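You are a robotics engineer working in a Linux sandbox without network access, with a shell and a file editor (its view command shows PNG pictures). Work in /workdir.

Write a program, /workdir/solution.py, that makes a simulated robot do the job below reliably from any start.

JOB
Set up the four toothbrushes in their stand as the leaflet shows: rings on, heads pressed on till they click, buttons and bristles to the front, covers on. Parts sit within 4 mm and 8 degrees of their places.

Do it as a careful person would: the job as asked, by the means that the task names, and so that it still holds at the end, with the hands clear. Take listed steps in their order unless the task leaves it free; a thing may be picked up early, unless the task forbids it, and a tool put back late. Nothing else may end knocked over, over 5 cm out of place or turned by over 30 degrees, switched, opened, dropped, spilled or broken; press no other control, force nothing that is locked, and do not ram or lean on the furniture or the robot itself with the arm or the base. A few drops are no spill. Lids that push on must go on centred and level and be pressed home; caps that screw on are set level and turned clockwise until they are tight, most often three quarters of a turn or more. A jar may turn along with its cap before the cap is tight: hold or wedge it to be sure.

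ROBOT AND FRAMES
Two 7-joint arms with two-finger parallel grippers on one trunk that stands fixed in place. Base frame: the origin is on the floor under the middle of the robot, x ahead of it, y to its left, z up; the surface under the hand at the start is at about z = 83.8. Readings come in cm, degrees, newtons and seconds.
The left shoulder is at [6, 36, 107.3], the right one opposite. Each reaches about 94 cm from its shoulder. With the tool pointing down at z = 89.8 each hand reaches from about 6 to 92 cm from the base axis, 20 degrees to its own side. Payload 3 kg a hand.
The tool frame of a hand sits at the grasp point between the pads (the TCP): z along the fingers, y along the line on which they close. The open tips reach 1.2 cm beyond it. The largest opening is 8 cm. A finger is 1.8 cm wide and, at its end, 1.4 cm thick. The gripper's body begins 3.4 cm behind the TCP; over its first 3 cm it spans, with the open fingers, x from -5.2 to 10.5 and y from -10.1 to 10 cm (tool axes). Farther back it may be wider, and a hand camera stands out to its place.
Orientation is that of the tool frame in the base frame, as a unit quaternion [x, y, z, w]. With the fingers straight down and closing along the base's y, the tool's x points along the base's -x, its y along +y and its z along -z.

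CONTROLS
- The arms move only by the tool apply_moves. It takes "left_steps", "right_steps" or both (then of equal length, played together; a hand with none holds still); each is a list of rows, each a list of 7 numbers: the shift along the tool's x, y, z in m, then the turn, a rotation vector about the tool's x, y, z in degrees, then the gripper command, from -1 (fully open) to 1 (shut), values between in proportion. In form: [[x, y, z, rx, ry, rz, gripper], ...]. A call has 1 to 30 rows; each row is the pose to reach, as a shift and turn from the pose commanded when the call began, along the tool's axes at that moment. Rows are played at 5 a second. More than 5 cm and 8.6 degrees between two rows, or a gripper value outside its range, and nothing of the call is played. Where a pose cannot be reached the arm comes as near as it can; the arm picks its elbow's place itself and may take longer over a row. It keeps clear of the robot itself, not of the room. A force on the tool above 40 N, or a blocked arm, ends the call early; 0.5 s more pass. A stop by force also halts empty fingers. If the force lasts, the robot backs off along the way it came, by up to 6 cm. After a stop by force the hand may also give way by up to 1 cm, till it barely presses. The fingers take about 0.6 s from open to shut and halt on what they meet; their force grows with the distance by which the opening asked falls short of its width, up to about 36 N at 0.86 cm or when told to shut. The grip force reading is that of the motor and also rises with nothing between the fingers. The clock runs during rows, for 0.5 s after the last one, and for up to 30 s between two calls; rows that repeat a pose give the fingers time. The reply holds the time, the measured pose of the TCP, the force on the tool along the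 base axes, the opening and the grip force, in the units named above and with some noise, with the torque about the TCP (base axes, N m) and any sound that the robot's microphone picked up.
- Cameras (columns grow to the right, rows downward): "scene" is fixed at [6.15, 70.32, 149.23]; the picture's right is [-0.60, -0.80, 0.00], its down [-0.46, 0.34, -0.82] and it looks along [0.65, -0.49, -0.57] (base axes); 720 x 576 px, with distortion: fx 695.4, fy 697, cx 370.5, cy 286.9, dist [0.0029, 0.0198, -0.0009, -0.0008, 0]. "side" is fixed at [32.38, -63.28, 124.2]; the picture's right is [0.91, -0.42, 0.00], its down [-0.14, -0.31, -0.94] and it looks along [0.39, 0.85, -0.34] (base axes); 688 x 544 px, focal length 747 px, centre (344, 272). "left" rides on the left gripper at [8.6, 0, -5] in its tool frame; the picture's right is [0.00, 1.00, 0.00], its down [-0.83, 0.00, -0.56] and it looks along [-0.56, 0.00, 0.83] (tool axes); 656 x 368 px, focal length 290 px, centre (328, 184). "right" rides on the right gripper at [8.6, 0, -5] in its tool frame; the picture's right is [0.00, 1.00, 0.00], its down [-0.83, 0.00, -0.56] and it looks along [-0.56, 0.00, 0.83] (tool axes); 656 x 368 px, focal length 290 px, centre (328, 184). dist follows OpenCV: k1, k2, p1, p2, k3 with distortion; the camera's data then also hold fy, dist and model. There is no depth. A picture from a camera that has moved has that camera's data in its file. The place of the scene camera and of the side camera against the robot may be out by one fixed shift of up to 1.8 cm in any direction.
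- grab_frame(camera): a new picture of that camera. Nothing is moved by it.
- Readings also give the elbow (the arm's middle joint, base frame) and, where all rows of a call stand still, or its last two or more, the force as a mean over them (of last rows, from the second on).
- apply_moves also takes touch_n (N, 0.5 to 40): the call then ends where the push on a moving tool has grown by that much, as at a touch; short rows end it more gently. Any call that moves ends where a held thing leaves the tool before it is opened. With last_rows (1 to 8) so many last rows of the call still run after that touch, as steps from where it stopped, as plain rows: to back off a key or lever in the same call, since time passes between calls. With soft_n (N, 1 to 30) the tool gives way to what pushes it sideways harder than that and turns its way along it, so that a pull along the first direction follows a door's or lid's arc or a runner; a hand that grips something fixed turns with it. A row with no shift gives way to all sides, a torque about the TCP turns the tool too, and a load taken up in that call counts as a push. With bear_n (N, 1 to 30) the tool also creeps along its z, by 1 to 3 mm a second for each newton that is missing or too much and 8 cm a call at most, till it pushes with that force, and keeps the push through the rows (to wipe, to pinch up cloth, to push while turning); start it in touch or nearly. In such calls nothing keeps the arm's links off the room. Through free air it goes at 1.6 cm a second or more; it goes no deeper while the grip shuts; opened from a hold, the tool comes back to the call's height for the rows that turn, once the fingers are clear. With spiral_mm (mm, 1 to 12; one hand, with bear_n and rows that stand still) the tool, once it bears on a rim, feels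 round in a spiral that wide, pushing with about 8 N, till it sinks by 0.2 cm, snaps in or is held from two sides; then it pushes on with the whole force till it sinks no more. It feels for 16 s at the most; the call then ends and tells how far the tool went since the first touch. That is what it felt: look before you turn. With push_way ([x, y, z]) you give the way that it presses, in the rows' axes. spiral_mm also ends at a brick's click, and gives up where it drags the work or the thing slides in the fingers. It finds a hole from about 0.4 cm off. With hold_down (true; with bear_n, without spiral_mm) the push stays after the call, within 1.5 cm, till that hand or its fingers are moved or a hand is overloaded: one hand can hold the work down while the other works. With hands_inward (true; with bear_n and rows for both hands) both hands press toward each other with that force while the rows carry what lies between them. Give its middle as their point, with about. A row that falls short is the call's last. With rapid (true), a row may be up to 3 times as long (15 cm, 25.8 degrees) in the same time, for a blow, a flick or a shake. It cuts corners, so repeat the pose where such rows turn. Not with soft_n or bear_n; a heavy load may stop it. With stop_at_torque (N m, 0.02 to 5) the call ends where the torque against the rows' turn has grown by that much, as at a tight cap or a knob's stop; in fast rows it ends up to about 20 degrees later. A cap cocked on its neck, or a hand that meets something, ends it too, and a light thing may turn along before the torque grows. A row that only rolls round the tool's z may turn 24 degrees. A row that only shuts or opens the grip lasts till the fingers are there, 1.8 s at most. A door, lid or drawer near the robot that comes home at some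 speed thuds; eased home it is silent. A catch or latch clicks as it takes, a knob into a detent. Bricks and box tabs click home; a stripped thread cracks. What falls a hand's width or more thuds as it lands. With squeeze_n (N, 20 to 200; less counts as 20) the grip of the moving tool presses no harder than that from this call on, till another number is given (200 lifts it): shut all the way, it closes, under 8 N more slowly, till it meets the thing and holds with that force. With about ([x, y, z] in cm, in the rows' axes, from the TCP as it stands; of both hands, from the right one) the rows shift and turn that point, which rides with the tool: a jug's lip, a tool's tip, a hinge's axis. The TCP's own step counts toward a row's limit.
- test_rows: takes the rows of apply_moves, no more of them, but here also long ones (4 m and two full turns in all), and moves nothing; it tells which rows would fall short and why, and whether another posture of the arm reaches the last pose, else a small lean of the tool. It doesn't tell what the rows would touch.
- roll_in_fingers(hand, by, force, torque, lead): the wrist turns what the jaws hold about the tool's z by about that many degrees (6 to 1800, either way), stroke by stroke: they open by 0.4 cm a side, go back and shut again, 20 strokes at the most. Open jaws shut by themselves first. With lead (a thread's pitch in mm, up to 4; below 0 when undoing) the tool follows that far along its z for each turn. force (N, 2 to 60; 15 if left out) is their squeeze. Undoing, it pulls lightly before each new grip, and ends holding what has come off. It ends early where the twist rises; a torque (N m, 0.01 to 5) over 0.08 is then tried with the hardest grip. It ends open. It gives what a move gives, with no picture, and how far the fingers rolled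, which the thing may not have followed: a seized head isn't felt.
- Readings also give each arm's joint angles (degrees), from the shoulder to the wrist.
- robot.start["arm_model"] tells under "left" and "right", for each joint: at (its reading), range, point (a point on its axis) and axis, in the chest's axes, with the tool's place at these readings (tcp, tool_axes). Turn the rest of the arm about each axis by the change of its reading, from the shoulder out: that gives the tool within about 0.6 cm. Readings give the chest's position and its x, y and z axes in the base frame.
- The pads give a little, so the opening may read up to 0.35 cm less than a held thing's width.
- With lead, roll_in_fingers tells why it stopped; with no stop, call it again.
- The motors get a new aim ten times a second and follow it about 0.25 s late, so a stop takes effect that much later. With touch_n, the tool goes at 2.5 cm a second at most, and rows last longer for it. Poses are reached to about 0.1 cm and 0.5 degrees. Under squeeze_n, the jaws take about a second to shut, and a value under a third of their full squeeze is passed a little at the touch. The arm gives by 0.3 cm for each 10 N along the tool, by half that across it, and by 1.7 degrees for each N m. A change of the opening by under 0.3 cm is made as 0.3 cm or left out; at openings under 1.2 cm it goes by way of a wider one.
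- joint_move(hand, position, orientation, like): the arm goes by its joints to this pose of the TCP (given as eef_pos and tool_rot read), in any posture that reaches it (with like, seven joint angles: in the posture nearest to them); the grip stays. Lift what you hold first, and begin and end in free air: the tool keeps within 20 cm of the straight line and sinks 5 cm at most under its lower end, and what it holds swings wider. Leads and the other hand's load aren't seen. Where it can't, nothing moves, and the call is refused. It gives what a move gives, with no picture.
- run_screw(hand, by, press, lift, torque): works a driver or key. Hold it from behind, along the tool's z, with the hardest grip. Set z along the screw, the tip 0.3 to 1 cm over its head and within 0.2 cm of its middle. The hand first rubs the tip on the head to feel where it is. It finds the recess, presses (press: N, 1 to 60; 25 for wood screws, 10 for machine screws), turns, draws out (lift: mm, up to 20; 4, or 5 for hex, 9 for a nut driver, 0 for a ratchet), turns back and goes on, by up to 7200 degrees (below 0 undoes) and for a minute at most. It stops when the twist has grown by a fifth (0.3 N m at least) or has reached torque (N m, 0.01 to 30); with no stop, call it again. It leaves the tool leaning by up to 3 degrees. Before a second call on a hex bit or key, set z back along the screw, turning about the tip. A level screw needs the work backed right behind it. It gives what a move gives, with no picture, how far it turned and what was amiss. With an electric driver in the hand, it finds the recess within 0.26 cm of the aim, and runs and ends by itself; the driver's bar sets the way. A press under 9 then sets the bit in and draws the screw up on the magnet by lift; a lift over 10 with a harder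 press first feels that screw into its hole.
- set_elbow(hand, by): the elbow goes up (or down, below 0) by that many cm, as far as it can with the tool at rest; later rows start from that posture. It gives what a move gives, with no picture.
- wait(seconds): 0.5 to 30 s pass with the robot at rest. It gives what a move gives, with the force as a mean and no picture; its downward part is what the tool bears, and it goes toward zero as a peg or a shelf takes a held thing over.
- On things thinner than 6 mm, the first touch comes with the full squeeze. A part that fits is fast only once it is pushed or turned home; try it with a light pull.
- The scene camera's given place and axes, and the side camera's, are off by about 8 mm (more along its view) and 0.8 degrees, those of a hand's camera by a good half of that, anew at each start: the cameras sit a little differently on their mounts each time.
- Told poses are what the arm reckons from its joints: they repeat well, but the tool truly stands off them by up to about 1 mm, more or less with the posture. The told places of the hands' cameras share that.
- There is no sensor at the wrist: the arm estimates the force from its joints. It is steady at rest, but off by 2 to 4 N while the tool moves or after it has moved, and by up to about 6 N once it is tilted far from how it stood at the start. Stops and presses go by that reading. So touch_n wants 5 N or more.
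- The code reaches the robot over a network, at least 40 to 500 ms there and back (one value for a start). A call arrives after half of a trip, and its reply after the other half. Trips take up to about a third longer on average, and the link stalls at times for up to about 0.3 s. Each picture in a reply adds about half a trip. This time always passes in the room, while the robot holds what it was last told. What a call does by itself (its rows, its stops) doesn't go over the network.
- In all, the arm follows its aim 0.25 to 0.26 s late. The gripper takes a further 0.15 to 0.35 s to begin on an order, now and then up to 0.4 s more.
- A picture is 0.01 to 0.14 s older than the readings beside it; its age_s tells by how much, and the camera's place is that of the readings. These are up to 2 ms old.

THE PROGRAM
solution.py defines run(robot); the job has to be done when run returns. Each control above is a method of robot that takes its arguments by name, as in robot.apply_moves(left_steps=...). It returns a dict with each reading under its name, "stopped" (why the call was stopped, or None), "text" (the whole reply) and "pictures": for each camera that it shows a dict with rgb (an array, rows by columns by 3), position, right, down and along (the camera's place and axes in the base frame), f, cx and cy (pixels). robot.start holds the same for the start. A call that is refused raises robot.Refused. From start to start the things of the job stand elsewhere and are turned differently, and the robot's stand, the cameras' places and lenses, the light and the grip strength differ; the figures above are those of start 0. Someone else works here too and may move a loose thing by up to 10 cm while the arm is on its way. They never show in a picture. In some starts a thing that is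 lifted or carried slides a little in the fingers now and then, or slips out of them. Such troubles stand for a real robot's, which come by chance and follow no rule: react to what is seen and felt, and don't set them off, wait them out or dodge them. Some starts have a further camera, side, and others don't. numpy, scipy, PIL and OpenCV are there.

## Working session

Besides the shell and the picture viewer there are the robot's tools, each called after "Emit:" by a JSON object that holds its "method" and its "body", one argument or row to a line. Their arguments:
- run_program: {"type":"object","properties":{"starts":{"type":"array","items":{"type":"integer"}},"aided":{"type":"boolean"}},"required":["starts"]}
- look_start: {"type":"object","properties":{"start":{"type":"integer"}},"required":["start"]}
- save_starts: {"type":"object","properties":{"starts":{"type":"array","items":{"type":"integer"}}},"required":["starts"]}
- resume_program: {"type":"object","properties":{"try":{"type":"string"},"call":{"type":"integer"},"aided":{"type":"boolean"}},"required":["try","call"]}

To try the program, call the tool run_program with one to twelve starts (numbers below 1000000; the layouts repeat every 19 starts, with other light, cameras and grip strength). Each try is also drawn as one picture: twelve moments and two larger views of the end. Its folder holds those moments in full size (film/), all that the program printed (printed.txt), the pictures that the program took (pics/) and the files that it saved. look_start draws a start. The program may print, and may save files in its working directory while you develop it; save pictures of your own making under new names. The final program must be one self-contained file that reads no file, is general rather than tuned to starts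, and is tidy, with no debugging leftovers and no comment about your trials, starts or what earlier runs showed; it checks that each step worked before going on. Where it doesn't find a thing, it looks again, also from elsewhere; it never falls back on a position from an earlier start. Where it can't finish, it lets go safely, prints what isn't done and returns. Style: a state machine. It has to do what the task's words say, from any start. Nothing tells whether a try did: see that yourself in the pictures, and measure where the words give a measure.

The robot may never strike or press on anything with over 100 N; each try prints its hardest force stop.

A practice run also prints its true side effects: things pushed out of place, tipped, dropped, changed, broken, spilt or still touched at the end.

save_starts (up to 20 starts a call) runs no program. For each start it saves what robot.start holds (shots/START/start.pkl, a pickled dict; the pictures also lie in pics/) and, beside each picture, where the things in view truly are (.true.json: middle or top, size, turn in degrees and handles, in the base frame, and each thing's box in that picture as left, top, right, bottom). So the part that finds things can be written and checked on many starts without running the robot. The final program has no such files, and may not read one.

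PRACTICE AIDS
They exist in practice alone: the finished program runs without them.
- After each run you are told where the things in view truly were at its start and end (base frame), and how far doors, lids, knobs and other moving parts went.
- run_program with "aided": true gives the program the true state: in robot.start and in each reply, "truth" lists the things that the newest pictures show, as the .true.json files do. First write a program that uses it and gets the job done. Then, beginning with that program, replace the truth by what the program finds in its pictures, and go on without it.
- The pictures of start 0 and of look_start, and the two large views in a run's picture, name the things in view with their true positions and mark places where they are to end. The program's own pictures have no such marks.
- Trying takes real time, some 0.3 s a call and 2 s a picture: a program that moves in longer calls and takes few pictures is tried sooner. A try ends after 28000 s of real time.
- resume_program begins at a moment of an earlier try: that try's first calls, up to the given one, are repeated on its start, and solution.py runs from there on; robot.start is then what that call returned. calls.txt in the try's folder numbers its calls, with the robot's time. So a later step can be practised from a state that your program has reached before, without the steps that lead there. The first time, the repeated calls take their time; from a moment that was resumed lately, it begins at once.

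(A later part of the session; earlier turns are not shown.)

```bash
cd /workdir && cat src/00_head.py src/10_shapes.py
```

```text
"""Sets up four electric toothbrushes in their stand: handles, rings, heads, covers.

Lengths are in cm and angles in degrees. Poses are 4 x 4 matrices. The frame of a part has
its origin in the middle of its foot, z up its axis and x towards its front.
"""
import functools
import itertools
import math

import cv2
import numpy as np
from scipy.optimize import least_squares, linear_sum_assignment
from scipy.spatial import ConvexHull
from scipy.spatial.transform import Rotation

UP = np.array([0.0, 0.0, 1.0])


# --------------------------------------------------------------------------- poses

def pose(position=(0, 0, 0), rotation=None):
    result = np.eye(4)
    result[:3, 3] = position
    if rotation is not None:
        result[:3, :3] = rotation
    return result


def turn(vector):
    return Rotation.from_rotvec(vector, degrees=True).as_matrix()


def turn_vector(rotation):
    return Rotation.from_matrix(rotation[:3, :3]).as_rotvec(degrees=True)


def upright(position, yaw=0.0):
    return pose(position, turn(UP * yaw))


def inverse(frame):
    return pose(-frame[:3, :3].T @ frame[:3, 3], frame[:3, :3].T)


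def apply(frame, points):
    return np.asarray(points, float) @ frame[:3, :3].T + frame[:3, 3]


def shifted(frame, by):
    return pose(frame[:3, 3] + by, frame[:3, :3])


def raised(frame, by):
    return shifted(frame, UP * by)


def norm(vector):
    return np.linalg.norm(vector, axis=-1)


def wrap(angle, period=360.0):
    return (angle + period / 2) % period - period / 2


def bearing(vector):
    return math.degrees(math.atan2(vector[1], vector[0]))


def heading(angle):
    return np.array([math.cos(math.radians(angle)), math.sin(math.radians(angle)), 0.0])


def yaw_of(frame):
    return bearing(frame[:3, 0])


def lean_of(frame):
    return math.degrees(math.acos(np.clip(frame[2, 2], -1.0, 1.0)))


def apart(first, second):
    """Distance and angle between two poses."""
    return norm(first[:3, 3] - second[:3, 3]), norm(turn_vector(inverse(first) @ second))


def tool_pose(position, azimuth, pitch=0.0):
    """Fingers down, raised by `pitch` towards `azimuth`; the hand's camera is behind them."""
    along = heading(azimuth) * math.sin(math.radians(pitch)) - UP * math.cos(math.radians(pitch))
    closing = heading(azimuth + 90)
    return pose(position, np.column_stack([np.cross(closing, along), closing, along]))


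def ramp(value, low, high):
    return np.clip((value - low) / (high - low), 0.0, 1.0)


# --------------------------------------------------------------------------- shapes

class Piece:
    """A convex body of one colour. A `skin` is only seen; it is no obstacle."""

    def __init__(self, colour, points, skin=False):
        hull = ConvexHull(points)
        self.colour = colour
        self.skin = skin
        self.points = hull.points[hull.vertices]
        self.planes = np.unique(hull.equations.round(6), axis=0)
        self.middle = (self.points.min(0) + self.points.max(0)) / 2
        self.half = self.points.max(0) - self.middle
        self.radius = norm(self.points - self.middle).max()
        self.faces = hull.points[hull.simplices]

    def distance(self, points):
        return (points @ self.planes[:, :3].T + self.planes[:, 3]).max(-1)

    def entry(self, eye, rays):
        """How far unit rays from `eye` go till they meet the piece; infinite if they miss."""
        found = np.full(len(rays), np.inf)
        near = norm(np.cross(rays, self.middle - eye)) < self.radius
        if near.any():
            slope = rays[near] @ self.planes[:, :3].T
            slope[np.abs(slope) < 1e-9] = 1e-9
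            crossing = -(self.planes[:, :3] @ eye + self.planes[:, 3]) / slope
            first = np.where(slope < 0, crossing, 0.0).max(1)
            last = np.where(slope > 0, crossing, np.inf).min(1)
            found[near] = np.where(first < last, first, np.inf)
        return found

    def surface(self, step):
        """Points all over the piece, about `step` apart."""
        points = [self.points]
        for corners in self.faces:
            count = int(norm(corners - np.roll(corners, 1, 0)).max() / step) + 1
            shares = [(i, j, count - i - j) for i in range(count + 1) for j in range(count + 1 - i)]
            points.append(np.array(shares) @ corners / count)
        points = np.vstack(points)
        return points[np.unique(np.round(points / (0.6 * step)), axis=0, return_index=True)[1]]


def circle(radius, z=0.0, count=32):
    angles = np.arange(count) * 2 * np.pi / count
    return np.column_stack([radius * np.cos(angles), radius * np.sin(angles), np.full(count, z)])


def lathe(*profile):
    """Round about z, through (height, radius) pairs."""
    return np.vstack([circle(radius, z) for z, radius in profile])


def disc(radius, back, front, y, z):
    """Round about a line along x."""
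    return lathe((back, radius), (front, radius))[:, [2, 0, 1]] + [0, y, z]


def box(xs, ys, zs):
    return np.array(list(itertools.product(xs, ys, zs)), float)


def rounded_square(half, corner, z):
    rim = circle(corner, z, 16) @ turn(UP * 11.25).T
    return rim + np.sign(rim) * [half - corner, half - corner, 0]


class Shape:
    """Pieces; the first is the one by whose colour the thing is found."""

    def __init__(self, pieces, step=0.4):
        self.pieces = pieces
        self.solids = [piece for piece in pieces if not piece.skin]
        self.corners = np.vstack([piece.points for piece in self.solids])
        self.middle = (self.corners.min(0) + self.corners.max(0)) / 2
        self.core = pieces[0].middle
        self.step = step

    def cloud(self):
        return np.vstack([piece.surface(self.step) for piece in self.solids])

    def samples(self):
        """For each colour, some points of the surface that show it, and their normals."""
        groups = {}
        for piece in self.pieces:
            points = piece.surface(piece.radius / 12)
            normals = piece.planes[(points @ piece.planes[:, :3].T + piece.planes[:, 3]).argmax(1), :3]
            bare = np.all([other.distance(points + 0.02 * normals) > 0 for other in self.pieces], axis=0)
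            groups.setdefault(piece.colour, []).append(np.hstack([points, normals])[bare])
        groups = {colour: np.vstack(rows) for colour, rows in groups.items() if colour != "steel"}
        return {colour: np.random.default_rng(0).permutation(rows)[:120].reshape(-1, 2, 3).swapaxes(0, 1)
                for colour, rows in groups.items()}

    def distance(self, points):
        """Least distance of the points from the shape; below 0 where one is inside."""
        least = np.inf
        for piece in self.solids:
            near = points[(np.abs(points - piece.middle) < piece.half + 2.5).all(1)]
            if len(near):
                least = min(least, piece.distance(near).min())
        return least


TRAY_HEIGHT = 0.8
STAND_HEIGHT = 3.6
HOLE_PLACES = (-7.5, -2.5, 2.5, 7.5)
HOLE_FLOOR = 0.9
SHOULDER = 12.0
COLLAR = 12.8
SHAFT_TIP = 14.9
RING_HEIGHT = 0.72
BRISTLE_HEIGHT = 6.5
COVER_HEIGHT = 2.5
COVER_SEAT = (0.33, 0.0, 5.0)
HANDLE_COLOURS = ("teal", "black", "pink", "purple")
RING_COLOURS = ("yellow", "red", "green", "orange")


def handle_shape(colour):
    return Shape([
        Piece(colour, lathe((0, 1.25), (0.3, 1.31), (10.0, 1.33), (SHOULDER, 1.24))),
        Piece("white", lathe((SHOULDER, 0.75), (COLLAR, 0.75))),
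        Piece("steel", lathe((COLLAR, 0.23), (14.55, 0.23), (SHAFT_TIP, 0.14))),
        Piece("button", disc(0.49, 1.1, 1.38, 0, 8.7), skin=True),
        Piece("button", box((1.1, 1.38), (-0.2, 0.2), (5.0, 6.5)), skin=True)])


def ring_shape(colour):
    return Shape([
        Piece(colour, lathe((0, 1.25), (RING_HEIGHT, 1.25))),
        Piece("opening", lathe((RING_HEIGHT - 0.01, 0.82), (RING_HEIGHT + 0.01, 0.82)), skin=True)])


def head_shape(colour):
    return Shape([
        Piece(colour, disc(0.69, 0.27, 1.04, 0, BRISTLE_HEIGHT)),
        Piece("white", lathe((0, 0.89), (2.2, 0.76), (3.3, 0.42))),
        Piece("white", lathe((3.3, 0.42), (4.4, 0.37))),
        Piece("white", lathe((4.4, 0.37), (5.9, 0.3))),
        Piece("white", disc(0.69, -0.3, 0.27, 0, BRISTLE_HEIGHT))], step=0.3)


def cover_shape(colour):
    return Shape([Piece(colour, np.vstack([
        rounded_square(1.11, 0.42, 0), rounded_square(1.14, 0.44, 0.2),
        rounded_square(1.14, 0.44, COVER_HEIGHT - 0.18), rounded_square(1.09, 0.38, COVER_HEIGHT - 0.05),
        rounded_square(0.96, 0.22, COVER_HEIGHT)]))])


def stand_shape(colour):
    pieces = [Piece(colour, box((-3.5, 3.5), (-10.4, 10.4), (0, STAND_HEIGHT)))]
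    for y in HOLE_PLACES:
        mouth = lathe((STAND_HEIGHT, 1.43), (STAND_HEIGHT + 0.01, 1.43)) + [0, y, 0]
        pieces.append(Piece("hole", mouth, skin=True))
    return Shape(pieces, step=0.8)


@functools.cache
def shape_of(kind, colour):
    makers = {"handle": handle_shape, "ring": ring_shape, "head": head_shape, "cover": cover_shape,
              "stand": stand_shape}
    return makers[kind](colour)


@functools.cache
def post_shape(radius, height):
    return Shape([Piece("wood", lathe((0, radius), (height, radius))[::2])], step=0.5)


FINGER_TIP = 1.2
HAND_BODY = [
    Piece("hand", np.vstack([box((-2.2, 2.2), (-9.7, 9.7), (-3.4,)),
                             box((-2.7, 2.7), (-10.2, 10.2), (-4.2,)),
                             box((-3.2, 3.2), (-10.3, 10.3), (-10.0,))])),
    Piece("hand", box((-5.2, -2.5), (-3.5, 3.5), (-9.0, -4.4))),
    Piece("hand", np.vstack([box((7.2, 11.2), (-1.7, 1.7), (-8.2, -6.0)),
                             box((8.6, 10.0), (-1.7, 1.7), (-4.3,))])),
    Piece("hand", np.vstack([box((3.0,), (-1, 1), (-10.0, -8.0)), box((8.0,), (-1, 1), (-8.0, -6.0))])),
    Piece("hand", lathe((-26.0, 6.5), (-10.0, 6.5))[::2])]
CAMERA_PLACE = np.array([8.6, 0.0, -5.0])
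CAMERA_AXIS = np.array([-0.56, 0.0, 0.83])


@functools.cache
def gripper_shape(gap, margin=0.0):
    """The hand at this opening, in the tool frame, with fingers stouter by `margin`."""
    half, wide = gap / 2, 0.9 + margin
    pad = box((-wide, wide), (half - margin, half + 1.4 + margin), (-0.65 - margin, FINGER_TIP + margin))
    shank = np.vstack([box((-wide, wide), (half + 0.7 - margin, half + 1.5 + margin), (-0.65,)),
                       box((-wide - 0.15, wide + 0.15), (half + 1.6 - margin, half + 2.7 + margin), (-2.3,))])
    root = box((-wide - 0.15, wide + 0.15), (half + 1.1, half + 2.7 + margin), (-3.5, -2.3))
    fingers = [Piece("hand", part * [1, side, 1]) for side in (-1, 1) for part in (pad, shank, root)]
    return Shape(fingers + HAND_BODY)
```

```bash
cd /workdir && cat src/20_vision.py
```

```text
# --------------------------------------------------------------------------- pictures

# colour: middle hue, hue tolerance, least saturation
HUES = {
    "teal": (174, 24, 0.30), "purple": (277, 24, 0.35), "pink": (334, 16, 0.22),
    "red": (0, 15, 0.48), "orange": (25, 12, 0.52), "yellow": (56, 10, 0.42),
    "green": (122, 28, 0.32), "blue": (213, 20, 0.25), "bristle": (213, 20, 0.45),
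    "tray": (40, 9, 0.18),
}


def likeness(colour, rgb):
    """0 to 1: how well balanced pixels (the counter is grey at 0.5) match a colour."""
    hsv = cv2.cvtColor(np.ascontiguousarray(rgb, np.float32).reshape(-1, 1, 3), cv2.COLOR_RGB2HSV)
    hue, saturation, value = np.moveaxis(hsv.reshape(rgb.shape), -1, 0)
    if colour in HUES:
        middle, tolerance, least = HUES[colour]
        return (ramp(np.abs(wrap(hue - middle)), tolerance, 0.6 * tolerance)
                * ramp(saturation, 0.8 * least, 1.15 * least) * ramp(value, 0.05, 0.12))
    if colour == "black":
        return ramp(value, 0.26, 0.16)
    if colour == "button":
        return ramp(saturation, 0.34, 0.22) * ramp(value, 0.2, 0.32)
    if colour == "white":
        return ramp(saturation, 0.42, 0.25) * ramp(value, 0.12, 0.25)
    if colour == "steel":
        return ramp(saturation, 0.5, 0.3)
    return np.ones_like(value)


def blueness(rgb):
    return (rgb[..., 2] - rgb[..., 0]) / (rgb[..., 2] + rgb[..., 0] + 0.05)


class Camera:
    """What is known of a hand's camera: its error on the mount and its colour cast."""

    def __init__(self):
        self.error = np.zeros(6)
        self.gain = np.full(3, 1 / 290.0)


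class View:
    """One picture of a hand's camera, with the tool's pose and opening at that moment.

    `load` is the shape and pose of a held part that is in the way.
    """

    def __init__(self, picture, camera, tool, gap, load=None):
        axes = np.column_stack([picture["right"], picture["down"], picture["along"]])
        self.told = pose(picture["position"], Rotation.from_matrix(axes).as_matrix())
        self.raw = picture["rgb"]
        self.focal = picture["f"]
        self.centre = np.array([picture["cx"], picture["cy"]]) - 0.5
        self.size = np.array(self.raw.shape[1::-1])
        self.camera = camera
        self.tool = tool
        self.gap = round(gap, 1)
        self.load = load
        self.refresh()

    def refresh(self):
        self.place()
        self.rgb = (self.raw * self.camera.gain).astype(np.float32)
        self._maps = {}

    def place(self):
        self.frame = self.told @ pose(self.camera.error[:3], turn(self.camera.error[3:]))
        self.eye = self.frame[:3, 3]

    def project(self, points):
        """Pixels and depths of points."""
        local = (np.asarray(points, float) - self.eye) @ self.frame[:3, :3]
        depth = local[..., 2]
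        return local[..., :2] / np.maximum(depth, 0.01)[..., None] * self.focal + self.centre, depth

    def rays(self, pixels):
        local = np.concatenate([(pixels - self.centre) / self.focal, np.ones(pixels.shape[:-1] + (1,))], -1)
        return local @ self.frame[:3, :3].T / norm(local)[..., None]

    def on_level(self, pixels, z):
        rays = self.rays(pixels)
        return self.eye + rays * ((z - self.eye[2]) / rays[..., 2])[..., None]

    def within(self, pixels, margin=2):
        return ((pixels >= margin) & (pixels < self.size - 1 - margin)).all(-1)

    def free(self):
        """Mask of the pixels that the fingers and their load leave free."""
        if "free" not in self._maps:
            mask = np.ones(self.raw.shape[:2], np.uint8)
            bodies = [apply(self.tool, piece.points) for piece in gripper_shape(self.gap, 0.2).pieces[:6]]
            if self.load:
                bodies += [apply(self.load[1], piece.points * [1.25, 1.25, 1]) for piece in self.load[0].solids]
            for points in bodies:
                cv2.fillConvexPoly(mask, cv2.convexHull(self.project(points)[0].astype(np.int32)), 0)
            self._maps["free"] = mask
        return self._maps["free"]

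    def colour_map(self, colour):
        if colour not in self._maps:
            self._maps[colour] = likeness(colour, self.rgb)
        return self._maps[colour]

    def look_up(self, image, points):
        """Values of `image` where the points show, and whether they are in sight."""
        pixels, depth = self.project(points)
        seen = self.within(pixels) & (depth > 2)
        column, row = np.moveaxis(np.where(seen[..., None], pixels + 0.5, 0).astype(int), -1, 0)
        return image[row, column], seen & (self.free()[row, column] > 0)

    def top_view(self, image, grid, z):
        """`image` redrawn on a level grid at height z, and where that is in sight."""
        points = np.dstack([grid, np.full(grid.shape[:2], z)])
        pixels, depth = self.project(points)
        pixels = pixels.astype(np.float32)
        seen = cv2.remap(self.free(), pixels, None, cv2.INTER_NEAREST) > 0
        seen &= self.within(pixels) & (depth > 2) & (norm(points - self.eye) < 48)
        return cv2.remap(image, pixels, None, cv2.INTER_LINEAR), seen


STATED_COUNTER_HEIGHT = 83.8
WORK_AREA = ((50.0, 98.0), (-55.0, 85.0))


@functools.cache
def level_grid(step, area=WORK_AREA):
    return np.dstack(np.meshgrid(np.arange(*area[0], step), np.arange(*area[1], step), indexing="ij"))


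# --------------------------------------------------------------------------- calibration

def triangulate(views):
    """Points of the room that show alike in two of the views."""
    sift, matcher, found = cv2.SIFT_create(2500), cv2.BFMatcher(), []
    features = [sift.detectAndCompute(cv2.cvtColor(view.raw, cv2.COLOR_RGB2GRAY), view.free()) for view in views]
    for (a, (keys_a, looks_a)), (b, (keys_b, looks_b)) in itertools.combinations(zip(views, features), 2):
        if min(len(keys_a), len(keys_b)) < 10 or not 4 < norm(a.eye - b.eye) < 32:
            continue
        pairs = [best for best, second in matcher.knnMatch(looks_a, looks_b, k=2)
                 if best.distance < 0.75 * second.distance]
        if not pairs:
            continue
        rays_a = a.rays(np.array([keys_a[pair.queryIdx].pt for pair in pairs]))
        rays_b = b.rays(np.array([keys_b[pair.trainIdx].pt for pair in pairs]))
        across = np.cross(rays_a, rays_b)
        sine = np.maximum(norm(across), 1e-6)
        along = (np.cross(b.eye - a.eye, rays_b) * across).sum(1) / sine ** 2
        miss = np.abs(across @ (b.eye - a.eye)) / sine
        good = (sine > 0.12) & (along > 8) & (along < 60) & (miss < 1.0)
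        found.append(a.eye + rays_a[good] * along[good, None])
    return np.vstack(found + [np.zeros((0, 3))])


def counter_matches(views, height, reach):
    """Patches of the counter seen in two views: rows of view, view, pixel, pixel."""
    step, half = 0.08, 14
    grid = level_grid(step)
    textures, sights = [], []
    for view in views:
        texture, seen = view.top_view(view.raw.mean(2, dtype=np.float32), grid, height)
        textures.append(cv2.GaussianBlur(texture, (0, 0), 1) - cv2.GaussianBlur(texture, (0, 0), 5))
        sights.append(cv2.erode(seen.astype(np.uint8), np.ones((2 * half + 1,) * 2)))
    rows, wide = [], half + reach
    for i, j in itertools.combinations(range(len(views)), 2):
        for a, b in np.argwhere((sights[i] & sights[j])[wide:-wide:20, wide:-wide:20]) * 20 + wide:
            patch = textures[i][a - half:a + half + 1, b - half:b + half + 1]
            if np.median(np.abs(patch)) < 1.5:
                continue
            fits = cv2.matchTemplate(textures[j][a - wide:a + wide + 1, b - wide:b + wide + 1], patch,
                                     cv2.TM_CCOEFF_NORMED)
            r, c = np.unravel_index(fits.argmax(), fits.shape)
            if fits[r, c] < 0.72 or min(r, c) == 0 or max(r, c) == 2 * reach:
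                continue
            before, after = fits[[r - 1, r], [c, c - 1]], fits[[r + 1, r], [c, c + 1]]
            bend = before + after - 2 * fits[r, c]
            if bend.max() < -0.03:
                moved = grid[a, b] + step * (np.array([r, c]) - reach + 0.5 * (before - after) / bend)
                rows.append([i, j, *views[i].project([*grid[a, b], height])[0],
                             *views[j].project([*moved, height])[0]])
    return np.array(rows).reshape(-1, 6)


def calibrate(views):
    """Finds the camera's error and colour cast from the counter's grain.

    Returns points on the counter, or None if the views have too little of it in common.
    """
    camera = views[0].camera
    heights = triangulate(views)[:, 2]
    heights = heights[np.abs(heights - views[0].eye[2] + 30) < 20]
    if len(heights) < 20:
        return None
    crowd = np.abs(heights[:, None] - heights) < 1.0
    state = np.append(camera.error, np.median(heights[crowd[crowd.sum(1).argmax()]]))

    def landings(state):
        camera.error = state[:6]
        first, second = np.zeros((2, len(rows), 3))
        for index, view in enumerate(views):
            view.place()
            first[rows[:, 0] == index] = view.on_level(rows[rows[:, 0] == index, 2:4], state[6])
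            second[rows[:, 1] == index] = view.on_level(rows[rows[:, 1] == index, 4:6], state[6])
        return first, second

    def misfit(free, fixed):
        first, second = landings(np.append(free, fixed))
        return np.concatenate([(first - second)[:, :2].ravel(), 0.02 * free[:6]])

    for reach, scale in ((24, 0.1), (8, 0.04), (3, 0.03)):
        rows = counter_matches(views, state[6], reach)
        if len(rows) < 60:
            return None
        state = least_squares(misfit, state, loss="cauchy", f_scale=scale, args=([],)).x
        landings(state)
    if abs(state[6] - STATED_COUNTER_HEIGHT) < 0.4:
        state[6] = STATED_COUNTER_HEIGHT
        state[:6] = least_squares(misfit, state[:6], loss="cauchy", f_scale=0.03, args=(state[6:],)).x
    first, second = landings(state)
    good = norm(first - second) < 0.08
    if good.sum() < 60:
        return None
    colours = []
    for index, view in enumerate(views):
        column, row = rows[good & (rows[:, 0] == index), 2:4].astype(int).T
        colours.append(cv2.blur(view.raw, (7, 7))[row, column].astype(float))
    colours = np.vstack(colours)
    cast = np.median(colours / colours.mean(1, keepdims=True), axis=0)
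    camera.gain = 0.5 / (cast * np.median(colours.mean(1)))
    for view in views:
        view.refresh()
    return first[good]


# --------------------------------------------------------------------------- fitting shapes to pictures

def first_hits(view, pixels, bodies):
    """For each pixel the body and the piece that it shows (-1 for none), and the distance."""
    rays = view.rays(pixels)
    body_hit, piece_hit = np.full((2, len(rays)), -1)
    distance = np.full(len(rays), np.inf)
    for number, (shape, frame) in enumerate(bodies):
        eye, local = apply(inverse(frame), view.eye), rays @ frame[:3, :3]
        for index, piece in enumerate(shape.pieces):
            entry = piece.entry(eye, local) if piece.distance(eye) > 0 else distance
            nearer = entry < distance
            body_hit[nearer], piece_hit[nearer], distance[nearer] = number, index, entry[nearer]
    return body_hit, piece_hit, distance


def outline(view, shape, frame, others, spacing=2.5):
    """The shape's visible edges: points in its frame, pixels, outward normals, colour on each side."""
    found = []
    for index, piece in enumerate(shape.pieces):
        pixels, depth = view.project(apply(frame, piece.points))
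        if depth.min() < 2:
            continue
        corners = cv2.convexHull(pixels.astype(np.float32), returnPoints=False)[:, 0]
        sides = pixels[np.roll(corners, -1)] - pixels[corners]
        lengths = np.maximum(norm(sides), 1e-6)
        ends = np.cumsum(lengths)
        marks = np.arange(spacing / 2, ends[-1], max(spacing, ends[-1] / 200))
        side = np.searchsorted(ends, marks)
        share = (1 - (ends[side] - marks) / lengths[side])[:, None]
        points = piece.points[corners[side]] * (1 - share) + piece.points[np.roll(corners, -1)[side]] * share
        normals = sides[side][:, ::-1] * [1, -1] / lengths[side, None]
        normals *= np.sign(((pixels[corners[side]] - pixels.mean(0)) * normals).sum(1))[:, None]
        found.append(np.column_stack([points, normals, np.full(len(side), index)]))
    found = np.vstack(found + [np.zeros((0, 6))])
    pixels, _ = view.project(apply(frame, found[:, :3]))
    inside = view.within(pixels, 4)
    found, pixels = found[inside], pixels[inside]
    points, normals, owner = found[:, :3], found[:, 3:5], found[:, 5].astype(int)
    bodies = [(shape, frame), (gripper_shape(view.gap, 0.12), view.tool), *others]
    body, piece, distance = first_hits(view, np.vstack([pixels - 1.2 * normals, pixels + 1.5 * normals]), bodies)
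    colours = np.array([piece.colour for piece in shape.pieces] + [""])
    shown = np.where(body == 0, colours[np.where(body == 0, piece, -1)], "")
    count = len(points)
    hidden = (body[count:] > 0) & (distance[count:] < norm(apply(frame, points) - view.eye) - 0.3)
    keep = (shown[:count] == colours[owner]) & (shown[count:] != colours[owner]) & ~hidden
    return points[keep], pixels[keep], normals[keep], colours[owner][keep], shown[count:][keep]


def edge_candidates(view, pixels, normals, inner, outer, reach):
    """The three likeliest edges along each normal: offsets in pixels, and weights."""
    steps = np.arange(-reach - 3, reach + 4)
    tangents = normals[:, ::-1] * [-1, 1]
    line = pixels[:, None] + steps[None, :, None] * normals[:, None]
    profile = np.mean([cv2.remap(view.rgb, (line + k * tangents[:, None]).astype(np.float32), None,
                                 cv2.INTER_LINEAR, borderMode=cv2.BORDER_REPLICATE) for k in (-1, 0, 1)], axis=0)
    change = profile[:, 2:] - profile[:, :-2]
    light = change.mean(2)
    slope = np.sqrt(light ** 2 + ((change - light[..., None]) ** 2).sum(2))
    left, middle, right = slope[:, 1:-3], slope[:, 2:-2], slope[:, 3:-1]
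    within, beyond = profile[:, 1:-5], profile[:, 5:-1]
    weight = np.where((middle >= left) & (middle > right), middle / (middle + 0.08), 0.0)
    for colour, around in set(zip(inner, outer)):
        mine = (inner == colour) & (outer == around)
        if colour == "hole":
            gate = ramp(beyond[mine].mean(2) - within[mine].mean(2), 0.0, 0.08)
        elif colour == "opening":
            gate = likeness(around, beyond[mine]) * ramp(beyond[mine].max(2) - within[mine].max(2), -0.05, 0.1)
        elif colour == "blue":
            gate = (ramp(blueness(within[mine]) - blueness(beyond[mine]), 0.02, 0.12)
                    * ramp(blueness(within[mine]), -0.12, 0.0) * ramp(blueness(beyond[mine]), 0.22, 0.1))
        else:
            gate = likeness(colour, within[mine])
            if colour in HUES or colour == "black":
                gate = gate * (1 - 0.9 * likeness(colour, beyond[mine]))
            elif around in HUES:
                gate = gate * likeness(around, beyond[mine])
        weight[mine] *= gate
    offset = steps[3:-3] + 0.5 * (left - right) / np.minimum(left + right - 2 * middle, -1e-6)
    best = np.argsort(-weight, axis=1)[:, :3]
    weight = np.take_along_axis(weight, best, 1)
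    return np.where(weight > 0, np.take_along_axis(offset, best, 1), 0.0), weight


class Fit:
    """A fitted pose. `support` is the share of its edges that the pictures bear out."""

    def __init__(self, frame, borne_out, colours):
        self.frame = frame
        self.borne_out = borne_out
        self.colours = colours
        self.count = len(borne_out)
        self.support = float(borne_out.mean()) if self.count else 0.0
        self.score = 0.0

    def support_of(self, *colours):
        mine = np.isin(self.colours, colours)
        return float(self.borne_out[mine].mean()) if mine.sum() >= 8 else 0.0


class Doubt:
    """How far off a pose may be: shifts along and turns about the axes of the frame `about`."""

    def __init__(self, about, shifts, turns):
        self.about = about
        self.sizes = np.array([*shifts, *turns], float)


def fit(shape, guess, views, doubt, others=(), reach=0.35):
    """Moves a shape from `guess` onto its edges in the views.

    `others` are (shape, pose) pairs that may hide it. `reach` is how far edges are sought at first.
    """
    firmness = np.diag(1 / np.append(doubt.sizes, 0.3) ** 2)
    state = np.zeros(7)

    def frame_at(state):
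        return doubt.about @ pose(state[:3], turn(state[3:6])) @ inverse(doubt.about) @ guess

    for share in (1.0, 0.5, 0.25, 0.0):
        frame, lines = frame_at(state), []
        for view in views:
            hiding = [*others, view.load] if view.load else others
            points, pixels, normals, inner, outer = outline(view, shape, frame, hiding)
            if not len(points):
                continue
            spots = apply(frame, points)
            depth = view.project(spots)[1]
            width = int(np.clip(share * reach * view.focal / np.median(depth), 2, 30))
            across = np.column_stack([normals, -((pixels - view.centre) * normals).sum(1) / view.focal])
            by_shift = across @ view.frame[:3, :3].T @ doubt.about[:3, :3] * (view.focal / depth)[:, None]
            by_turn = np.radians(np.cross(apply(inverse(doubt.about), spots) - state[:3], by_shift))
            lines.append((np.column_stack([by_shift, by_turn, np.ones(len(points))]), inner,
                          np.full(len(points), width), *edge_candidates(view, pixels, normals, inner, outer, width)))
        if not lines:
            return Fit(guess, np.zeros(0), np.zeros(0, str))
        slopes, colours, widths, offsets, weights = (np.concatenate(column) for column in zip(*lines))
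        origin = np.append(state[:6], 0.0)
        for narrowing in (0.8, 0.55, 0.4, 0.3, 0.3):
            blur = np.maximum(narrowing * widths, 0.6)[:, None]
            miss = offsets - (slopes @ (state - origin))[:, None]
            pull = weights * np.exp(-0.5 * (miss / blur) ** 2)
            total = pull.sum(1)
            trust = total / (total + 0.15)
            target = (pull * offsets).sum(1) / np.maximum(total, 1e-9) + slopes @ origin
            information = slopes.T @ (slopes * trust[:, None]) + firmness
            state = np.linalg.solve(information, slopes.T @ (trust * target))
    borne_out = ((np.abs(miss) < 1.0) & (weights > 0.15)).any(1)
    return Fit(frame_at(state), borne_out, colours)
```

```bash
cd /workdir && cat src/25_finding.py src/30_arm.py
```

```text
# --------------------------------------------------------------------------- finding things

def agreement(shape, frames, views):
    """0 to 1 for each of the poses: how well the views show the shape's colours there."""
    turns, places = frames[:, :3, :3].swapaxes(1, 2), frames[:, None, :3, 3]
    scores, weights = [], []
    for colour, (points, normals) in shape.samples.items():
        points, normals = points @ turns + places, normals @ turns
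        matched, looked = np.full(len(frames), 1.0), np.full(len(frames), 3.0)
        for view in views:
            image = 1 - view.colour_map(shape.pieces[0].colour) if colour == "opening" else view.colour_map(colour)
            values, seen = view.look_up(image, points)
            sight = view.eye - points
            facing = seen * np.clip(3 * (normals * sight).sum(-1) / norm(sight), 0, 1)
            matched += (facing * values).sum(1)
            looked += facing.sum(1)
        scores.append(matched / looked)
        weights.append(1.0 if colour in HUES or colour == "black" else 0.3)
    return np.average(scores, axis=0, weights=weights)


def search(shape, guess, views, doubt):
    """The pose within the doubt round `guess` whose colours agree best, and that agreement."""
    chance = np.random.default_rng(0)
    states = np.zeros((1, 6))
    for share in (1.0, 0.5, 0.25, 0.12):
        states = np.vstack([states, chance.choice(states, 110) + share * doubt.sizes * chance.normal(size=(110, 6))])
        moves = np.tile(np.eye(4), (len(states), 1, 1))
        moves[:, :3, :3], moves[:, :3, 3] = turn(states[:, 3:]), states[:, :3]
        frames = doubt.about @ moves @ inverse(doubt.about) @ guess
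        scores = agreement(shape, frames, views)
        best = np.argsort(0.002 * norm(states / doubt.sizes) ** 2 - scores)[:8]
        states = states[best]
    return frames[best[0]], scores[best[0]]


def views_of(point, views, most=4):
    """The nearest views that have the point in sight."""
    showing = [view for view in views if view.within(view.project(point)[0], 12) and view.project(point)[1] > 4]
    return sorted(showing, key=lambda view: norm(view.eye - point))[:most]


def resting(shape, shift, yaw, lift=0.03, lean=0.3):
    """Gives the doubt about a pose of a thing that stands or lies on something."""
    return lambda frame: Doubt(pose(apply(frame, shape.core)), (shift, shift, lift), (lean, lean, yaw))


def locate(shape, guesses, views, others, doubt_at):
    """The best fit of a shape near one of the guesses; its `score` also weighs the colours.

    `doubt_at` gives the doubt about a guess.
    """
    views = views_of(apply(guesses[0], shape.core), views)
    rough = sorted((search(shape, guess, views, doubt_at(guess)) for guess in guesses), key=lambda found: -found[1])
    best = Fit(guesses[0], np.zeros(0), np.zeros(0, str))
    for frame, agreed in rough[:8]:
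        if agreed > max(0.4, rough[0][1] - 0.07):
            doubt = doubt_at(frame)
            doubt.sizes = np.minimum(doubt.sizes, (0.3, 0.3, 0.3, 10, 10, 10))
            found = fit(shape, frame, views, doubt, others)
            found.score = found.support * agreement(shape, found.frame[None], views)[0] * min(1, found.count / 30)
            best = max(best, found, key=lambda found: found.score)
    return best


GRID_STEP = 0.25


def level_mean(views, images, z):
    """The mean over the views of what their images show at each cell of the level grid."""
    tops = [view.top_view(image, level_grid(GRID_STEP), z) for view, image in zip(views, images)]
    return sum(top * seen for top, seen in tops) / (sum(seen.astype(np.float32) for _, seen in tops) + 0.3)


def peaks(votes, count, least, spacing):
    """Places of the level grid with the most votes."""
    grid, votes, found = level_grid(GRID_STEP), votes.copy(), []
    while len(found) < count and votes.max() > least:
        found.append(grid[np.unravel_index(votes.argmax(), votes.shape)])
        votes[norm(grid - found[-1]) < spacing] = 0
    return found


def blurred(image, width):
    return cv2.GaussianBlur(image, (0, 0), width / GRID_STEP)


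def colour_votes(views, colour, heights, width):
    images = [view.colour_map(colour) for view in views]
    votes = np.prod([blurred(level_mean(views, images, z), width) for z in heights], axis=0) ** (1 / len(heights))
    return votes - blurred(votes, 3.0)


def read_labels(frame, views):
    """For the stand at this pose: how much each label shows each handle's and each ring's colour."""
    patch = box((3.5,), (-1.6, -1.3, 1.3, 1.6), (1.2, 1.8, 2.4))
    dot = box((3.5,), (-0.3, 0, 0.3), (1.5, 1.8, 2.1))
    shown = np.zeros((2, 4, 4))
    for view in views:
        if apply(inverse(frame), view.eye)[0] > 7:
            for row, (points, colours) in enumerate(((patch, HANDLE_COLOURS), (dot, RING_COLOURS))):
                for (slot, y), (index, colour) in itertools.product(enumerate(HOLE_PLACES), enumerate(colours)):
                    values, seen = view.look_up(view.colour_map(colour), apply(frame, points + [0, y, 0]))
                    shown[row, slot, index] = max(shown[row, slot, index], (values * seen).mean())
    return shown


def label_match(shown):
    return np.mean([table[linear_sum_assignment(-table)] for table in shown])


def find_stand(views, counter, guesses, others):
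    """The stand's pose, by its row of holes or else from the guesses; None if it doesn't show."""
    light = level_mean(views, [np.minimum(view.rgb.mean(2), 0.8) for view in views], counter + STAND_HEIGHT)
    around = [np.roll(blurred(light, 0.2), np.round(heading(angle)[:2] * 2.1 / GRID_STEP).astype(int), (0, 1))
              for angle in range(0, 360, 30)]
    holes = np.clip(np.sort(around, axis=0)[2] - blurred(light, 0.6), 0, 0.2)
    yaws = np.arange(0, 180, 2)
    rows = np.array([sum(np.roll(holes, np.round(heading(yaw + 90)[:2] * y / GRID_STEP).astype(int), (0, 1))
                         for y in HOLE_PLACES) for yaw in yaws])
    for place in peaks(rows.max(0), 3, 0.1, 3.0):
        cell = np.round((place - level_grid(GRID_STEP)[0, 0]) / GRID_STEP).astype(int)
        guesses = [*guesses, upright([*place, counter], yaws[rows[:, cell[0], cell[1]].argmax()])]
    shape, best, best_score = shape_of("stand", "white"), None, 0.0
    for guess in guesses:
        near = views_of(guess[:3, 3], views)
        found = fit(shape, guess, near, resting(shape, 0.5, 4)(guess), others(guess), reach=0.6)
        for frame in (found.frame, found.frame @ upright((0, 0, 0), 180)):
            labels = label_match(read_labels(frame, views))
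            if found.support > 0.45 and labels > 0.3 and found.support + labels > best_score:
                best, best_score = frame, found.support + labels
    return best


def find_backdrop(points, counter, behind):
    """The leaflet's plane, as a normal towards the robot and an offset; it lies beyond x = `behind`."""
    points = points[(points[:, 2] > counter + 1.5) & (points[:, 0] > behind)]
    chance, best = np.random.default_rng(0), []
    for _ in range(600 if len(points) > 20 else 0):
        a, b, c = points[chance.choice(len(points), 3, replace=False)]
        normal = np.cross(b - a, c - a)
        normal = -np.sign(normal[0]) * normal / max(norm(normal), 1e-6)
        near = points[np.abs((points - a) @ normal) < 0.5]
        if normal[0] < -0.6 and 0 < normal[2] < 0.75 and len(near) > len(best):
            best = near
    if len(best) < 20:
        normal = np.array([-0.9, 0.0, 0.436])
        return normal, -normal @ [behind + 5, 0, counter]
    normal = np.linalg.svd(best - best.mean(0), full_matrices=False)[2][2]
    normal *= -np.sign(normal[0])
    return normal, -normal @ best.mean(0)


# kind: heights at which its colour shows when it stands, its width, yaws to try, least score
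LOOKS = {
    "handle": ((3.5, 6, 8.5, 11), 0.7, range(0, 360, 45), 0.25),
    "ring": ((0.2,), 0.9, (0,), 0.3),
    "cover": ((1.0,), 0.7, (0, 30, 60), 0.25),
    "head": ((6.2,), 0.4, range(0, 360, 45), 0.25),
}


def find_standing(kind, colour, count, views, counter, others):
    """Poses of up to `count` parts of one kind that stand on the counter or a tray."""
    heights, width, yaws, least = LOOKS[kind]
    shape, tray, fits = shape_of(kind, colour), counter + TRAY_HEIGHT, []
    for place in peaks(colour_votes(views, colour, tray + np.array(heights), width), count + 5, 0.06, 2.0):
        tries = []
        for level in (tray, counter):
            guesses = [upright([*place, level], yaw) @ pose(-shape.core * [1, 1, 0]) for yaw in yaws]
            tries.append(locate(shape, guesses, views, others, resting(shape, 0.4, 15)))
        fits.append(max(tries, key=lambda found: found.score))
        if len(distinct(fits, count, 1.6 * least, shape, others)) == count:
            break
    return distinct(fits, count, least, shape, others)


def distinct(fits, count, least, shape, others):
    """Poses of the best fits that lie neither in each other nor in other things."""
    frames = []
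    for found in sorted(fits, key=lambda found: -found.score):
        middle = apply(found.frame, shape.middle)[None]
        bodies = [*others, *((shape, frame) for frame in frames)]
        if found.score > least and all(body.distance(apply(inverse(frame), middle)) > 0.3 for body, frame in bodies):
            frames.append(found.frame)
    return frames[:count]


# --------------------------------------------------------------------------- arms

class Setback(Exception):
    """A step didn't go as planned."""


UPPER_ARM, FOREARM, WRIST_OFFSET, HAND_LENGTH = 32.66, 39.28, 8.8, 21.04
LONGEST_STRETCH = 71.0
ROLL_RANGE = (-200.0, 110.0)


class Posture:
    """How an arm stands, elbow up, with its tool at a pose."""

    def __init__(self, shoulder, tool):
        along = tool[:3, 2]
        self.flange = tool[:3, 3] - HAND_LENGTH * along
        forearm = self.flange - shoulder
        for _ in range(3):
            outward = forearm - (forearm @ along) * along
            outward /= norm(outward)
            self.wrist = self.flange - WRIST_OFFSET * outward
            self.stretch = norm(self.wrist - shoulder)
            line = (self.wrist - shoulder) / self.stretch
            above = UP - line[2] * line
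            run = min(UPPER_ARM, (UPPER_ARM ** 2 - FOREARM ** 2 + self.stretch ** 2) / (2 * self.stretch))
            self.elbow = shoulder + run * line + math.sqrt(UPPER_ARM ** 2 - run ** 2) * above / norm(above)
            forearm = (self.wrist - self.elbow) / norm(self.wrist - self.elbow)
        self.across = np.cross(outward, along)
        self.roll = wrap(45 + math.degrees(math.atan2(-outward @ tool[:3, 1], -outward @ tool[:3, 0]))) - 45
        self.possible = (30 < self.stretch < LONGEST_STRETCH and ROLL_RANGE[0] < self.roll < ROLL_RANGE[1]
                         and -0.85 < forearm @ along < 0.9)

    def distance(self, points):
        """Least distance of the points from the forearm and the wrist."""
        least = np.inf
        for start, end in ((self.elbow, self.wrist + 7 * self.across), (self.elbow, self.wrist - 7 * self.across),
                           (self.wrist, self.flange)):
            share = np.clip((points - start) @ (end - start) / norm(end - start) ** 2, 0, 1)
            least = min(least, norm(points - start - share[:, None] * (end - start)).min(initial=np.inf) - 6.0)
        return least


def between(first, second, share):
    swing = turn_vector(second @ inverse(first))
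    return pose(first[:3, 3] + share * (second[:3, 3] - first[:3, 3]), turn(share * swing) @ first[:3, :3])


class Arm:
    """One arm, with its latest readings and its camera."""

    def __init__(self, robot, side, readings):
        self.robot = robot
        self.side = side
        self.readings = readings
        self.sign = 1 if side == "left" else -1
        self.shoulder = np.array(readings["chest position"]) + [6.0, 36.0 * self.sign, 0.0]
        self.camera = Camera()
        self.grip = 1 - self.gap / 4
        self.load = None
        self.in_hand = None

    @property
    def tool(self):
        rotation = Rotation.from_quat(self.readings[self.side + "_tool_rot"])
        return pose(self.readings[self.side + "_eef_pos"], rotation.as_matrix())

    @property
    def gap(self):
        return min(8.0, max(0.0, self.readings[self.side + "_finger_gap"]))

    @property
    def force(self):
        return np.array(self.readings[self.side + "_ft_force"])

    def rows(self, poses):
        steps = [inverse(self.tool) @ each for each in poses]
        return {self.side + "_steps": [[*map(float, step[:3, 3] / 100), *map(float, turn_vector(step)), self.grip]
                                       for step in steps]}

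    def play(self, poses, **options):
        """Plays one row for each pose. Returns why the call stopped early, if it did."""
        reply = self.robot.apply_moves(**self.rows(poses), **options)
        self.readings.update(reply, heard=reply.get("heard", ""))
        if self.load and self.gap < 0.3:
            raise Setback(f"the {self.load} slipped out of the fingers")
        return reply["stopped"]

    def follow(self, path, step=3.5):
        """Goes through the poses of a path, easing off at each of them."""
        poses = []
        for start, end in zip([self.tool, *path], path):
            distance, angle = apart(start, end)
            count = math.ceil(1.5 * max(distance / step, angle / 7.5, 0.1))
            poses += [between(start, end, (3 - 2 * i / count) * (i / count) ** 2) for i in range(1, count + 1)]
        poses.append(poses[-1])
        for first in range(0, len(poses), 29):
            part = poses[first:first + 29]
            stopped = self.play([between(self.tool, part[0], 0.5), *part] if first else part)
            if stopped or apart(self.tool, part[-1])[0] > 2:
                raise Setback(f"the {self.side} arm didn't get through: {stopped}")
        if any(np.greater(apart(self.tool, path[-1]), (0.12, 0.8))):
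            self.play([path[-1]] * 2)

    def feel_towards(self, goal, force, step=0.35):
        """Goes slowly to a pose. Returns whether it met something on the way."""
        count = int(np.clip(apart(self.tool, goal)[0] / step, 2, 28))
        poses = [between(self.tool, goal, min(1, i / count)) for i in range(1, count + 2)]
        return bool(self.play(poses, touch_n=force))

    def bear_down(self, force, rows, **options):
        down = [float(share) for share in -self.tool[2, :3]]
        self.play([self.tool] * rows, bear_n=force, push_way=down, **options)

    def open_to(self, gap):
        self.grip = 1 - gap / 4
        self.load = None
        self.play([self.tool] * 3)

    def shut(self):
        self.grip = 1.0
        self.play([self.tool] * 3)

    def held_body(self):
        return (self.load.shape, self.tool @ self.in_hand) if self.load else None

    def look(self):
        picture = self.robot.grab_frame(camera=self.side)["pictures"][self.side]
        return View(picture, self.camera, self.tool, self.gap, self.held_body())
```

```bash
cd /workdir && cat dev/build.py dev/util.py dev/t3.py dev/prep.py dev/truth.py dev/pr.sh; cat dev/lib1.py | head -150
```

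```text
import glob,sys
src=''.join(open(f).read() for f in sorted(glob.glob('/workdir/src/*.py')))
open('/workdir/dev/sol.py','w').write(src)
if len(sys.argv)>1:
    open('/workdir/solution.py','w').write(src+''.join('\n\n'+open(f).read() for f in sys.argv[1:] if f!='final'))
import sys,pickle,glob,time; sys.path.insert(0,'/workdir/dev')
import sol
from sol import *
from mont import mont
np.set_printoptions(precision=3,suppress=True,linewidth=170)
def toolof(l,h): return pose(l[h+'_eef_pos'],Rotation.from_quat(l[h+'_tool_rot']).as_matrix())
def mkview(l,cams): h=l['cam']; return View(l['pictures'][h],cams[h],toolof(l,h),l[h+'_finger_gap'])
def tframe(t): return upright([t['centre'][0],t['centre'][1],t['foot_top_z'][0]],t['yaw']-90)
def tshape(t):
    n=t['name']; c=n.split()[0]
    return shape_of(n.split()[-1],{'head':'bristle','stand':'white'}.get(n.split()[-1],c))
def draw(view,items,scale=4,pad=14,others=(),size=None):
    P=[];ok=[]
    for shape,frame in items:
        pts,px,nr,inner,outer=outline(view,shape,frame,others)
        if len(px):
            o,w=edge_candidates(view,px,nr,inner,outer,2); P.append(px); ok.append(((np.abs(o)<1)&(w>.15)).any(1))
    if not P: return np.zeros((50,50,3),np.uint8)
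    P=np.vstack(P); ok=np.concatenate(ok)
    a=np.maximum(P.min(0).astype(int)-pad,0); b=np.minimum(P.max(0).astype(int)+pad,view.size)
    if size: scale=size/max(b-a)
    im=cv2.resize(view.raw[a[1]:b[1],a[0]:b[0]],None,fx=scale,fy=scale,interpolation=cv2.INTER_CUBIC)
    for p,k in zip((P-a+.5)*scale-.5,ok): cv2.circle(im,tuple(np.round(p).astype(int)),1,(0,255,0) if k else (255,0,0),-1)
    return im
import sys; sys.path.insert(0,'/workdir/dev')
from util import *
from truth import things
D=pickle.load(open('dev/prep.pkl','rb'))
od=sol.distinct
def dd(fits,*a):
    if a[1]<0.31: SC.append([round(float(f.score),2) for f in fits])
    return od(fits,*a)
sol.distinct=dd
for s in map(int,sys.argv[1:]):
    cams,free,cloud=D[s]; T=things(s); SC=[]
    L=pickle.load(open(f'runs/005_start{s}/log.pkl','rb')); V=[mkview(l,cams) for l in L]
    t0=time.time(); S=find_stand(V,83.8,[],lambda g:[]); ts=tframe([t for t in T if 'stand' in t['name']][0])
    print('==',s,'stand',None if S is None else ((S[:2,3]-ts[:2,3]).round(2),round(wrap(yaw_of(S)-yaw_of(ts)),1),round(label_match(read_labels(S,V)),2)))
    others=[(shape_of('stand','white'),ts)]
    for kind,cols,n in(('handle',HANDLE_COLOURS,1),('ring',RING_COLOURS,1),('cover',['blue'],4),('head',['bristle'],4)):
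        t0=time.time(); out=[]; SC=[]
        for c in cols:
            for f in find_standing(kind,c,n,V,83.8,others):
                others.append((shape_of(kind,c),f))
                t=min([t for t in T if kind in t['name'] and (n>1 or c in t['name'])],key=lambda t:norm(np.array(t['centre'][:2])-f[:2,3])); tf=tframe(t)
                d=f[:3,3]-tf[:3,3]; out.append(f"({d[0]:.2f} {d[1]:.2f} {d[2]:.1f} {wrap(yaw_of(f)-yaw_of(tf),{'cover':90,'ring':1e-3}.get(kind,360)):.0f})")
        print('  ',kind,' '.join(out),SC,round(time.time()-t0,1))
import sys; sys.path.insert(0,'/workdir/dev')
from util import *
out={}
for s in (1,2,5,9,12,15,17,18):
    L=pickle.load(open(f'runs/005_start{s}/log.pkl','rb')); cams={'left':Camera(),'right':Camera()}
    V=[mkview(l,cams) for l in L]; pts=[]
    for h in cams: pts.append(calibrate([v for v in V if v.camera is cams[h]]))
    out[s]=(cams,np.vstack(pts),triangulate(V))
pickle.dump(out,open('dev/prep.pkl','wb'))
import json,glob,pickle
def things(s):
    out={}
    for f in glob.glob(f'/workdir/shots/{s}/pics/*.true.json'):
        for t in json.load(open(f))['things']:
            out[(t['name'],tuple(t['centre']))]=t
    return sorted(out.values(),key=lambda t:(t['name'].split()[-1],t['centre'][1]))
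if __name__=='__main__':
    for s in range(19):
        st=pickle.load(open(f'/workdir/shots/{s}/start.pkl','rb'))
        print('==',s,st['left_eef_pos'],st['right_eef_pos'],st['chest position'],list(st['pictures']),[ (round(p['f']),p['rgb'].shape[:2],p.get('model')) for p in st['pictures'].values()])
        for t in things(s):
            print('   ',t['name'],t['centre'],t['size'],t['yaw'],t['tilt'],t['foot_top_z'], {k:v for k,v in t.items() if k not in('name','centre','size','yaw','tilt','foot_top_z','box')} or '')
#!/bin/bash
grep -v "text: *$" /workdir/runs/$1/printed.txt | grep -v "^ *\[\]$" | sed 's/stop stopped in row \([0-9]*\) (\(left\|right\) hand): \(.\{25\}\).*/STOP \1 \3/; s/ M \[[^]]*\]//; s/stop None//; s/toothbrush //; s/white brush //; s/blue brush //' | cut -c1-190
import sys,pickle,math; sys.path.insert(0,'/workdir/dev')
from sol import *
np.set_printoptions(precision=2,suppress=True,linewidth=170)
class B:
    def __init__(s,robot):
        s.r=robot; s.last=robot.start; s.log=[]; s.grip={h:(-1. if robot.start[h+'_finger_gap']>7.8 else 1. if robot.start[h+'_finger_force']>15 else 1-robot.start[h+'_finger_gap']/4) for h in('left','right')}; s.n=0; s.truth=robot.start.get('truth',[]); s.quiet=False
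    def tool(s,h): return pose(s.last[h+'_eef_pos'],Rotation.from_quat(s.last[h+'_tool_rot']).as_matrix())
    def play(s,h,poses,tag='',grips=None,**k):
        inv=inverse(s.tool(h)); rows=[]
        for i,p in enumerate(poses):
            d=inv@p; rows.append([float(x) for x in [*(d[:3,3]/100),*turn_vector(d),s.grip[h] if grips is None else grips[i]]])
        r=s.r.apply_moves(**{h+'_steps':rows},**k); s.last=r; s.n+=1
        t=s.tool(h)
        if tag: print(f"[{s.n}] {tag} t={r['time']} pos",t[:3,3],'err',t[:3,3]-poses[-1][:3,3],turn_vector(t@inverse(poses[-1])),'F',r[h+'_ft_force'],'M',r[h+'_moment'],'gap',r[h+'_finger_gap'],r[h+'_finger_force'],'stop',r['stopped'])
        extra={k:v for k,v in r.items() if not k.startswith(('left_','right_','left joints','right joints','chest','stopped','taken')) and k not in('time','stopped','text','pictures','truth')}
        if extra: print('    extra',extra)
        if k and tag: print('    text:',' | '.join(l for l in r['text'].split('\n') if not l.startswith(('left_','right_','left joints','right joints','chest','time','truth','stopped in')))[:600])
        return r
    def go(s,h,target,tag='',step=4.,deg=7.5,hold=1,gap=None,**k):
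        if gap is not None: s.grip[h]=1-gap/4
        t=s.tool(h); d=target[:3,3]-t[:3,3]; w=turn_vector(target@inverse(t))
        n=max(1,math.ceil(1.5*max(norm(d)/step,norm(w)/deg)))
        P=[pose(t[:3,3]+d*u,turn(w*u)@t[:3,:3]) for u in [(lambda x:x*x*(3-2*x))(i/n) for i in range(1,n+1)]+[1]*hold]
        while len(P)>30: s.play(h,P[:28],**k); P=P[28:]
        return s.play(h,P,tag,**k)
    def exact(s,h,target,tag=''):
        s.go(h,target,hold=2); return s.go(h,target,tag,hold=1)
    def line(s,h,by,n,tag='',hold=0,**k):
        t=s.tool(h); return s.play(h,[shifted(t,np.array(by,float)*min(i,n)/n) for i in range(1,n+1+hold)],tag,**k)
    def jaws(s,h,gap,tag='',n=1,**k):
        s.grip[h]=1-gap/4; return s.play(h,[s.tool(h)]*n,tag,**k)
    def snap(s,cam,tag='',*names):
        r=s.r.grab_frame(camera=cam); s.n+=1
        e=dict(s.last); e.update(r); e.update(tag=tag,cam=cam); s.log.append(e); s.truth=r.get('truth',[])
        for t in s.truth:
            if any(n in t['name'] for n in names): print('      >',tag,t['name'],t['centre'],t['yaw'],t['tilt'],t['foot_top_z'])
        pickle.dump(s.log,open('log.pkl','wb'))
        return e
def find(T,name): return [t for t in T if name in t['name']]
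def tframe(t): return upright([t['centre'][0],t['centre'][1],t['foot_top_z'][0]],t['yaw']-90)
```

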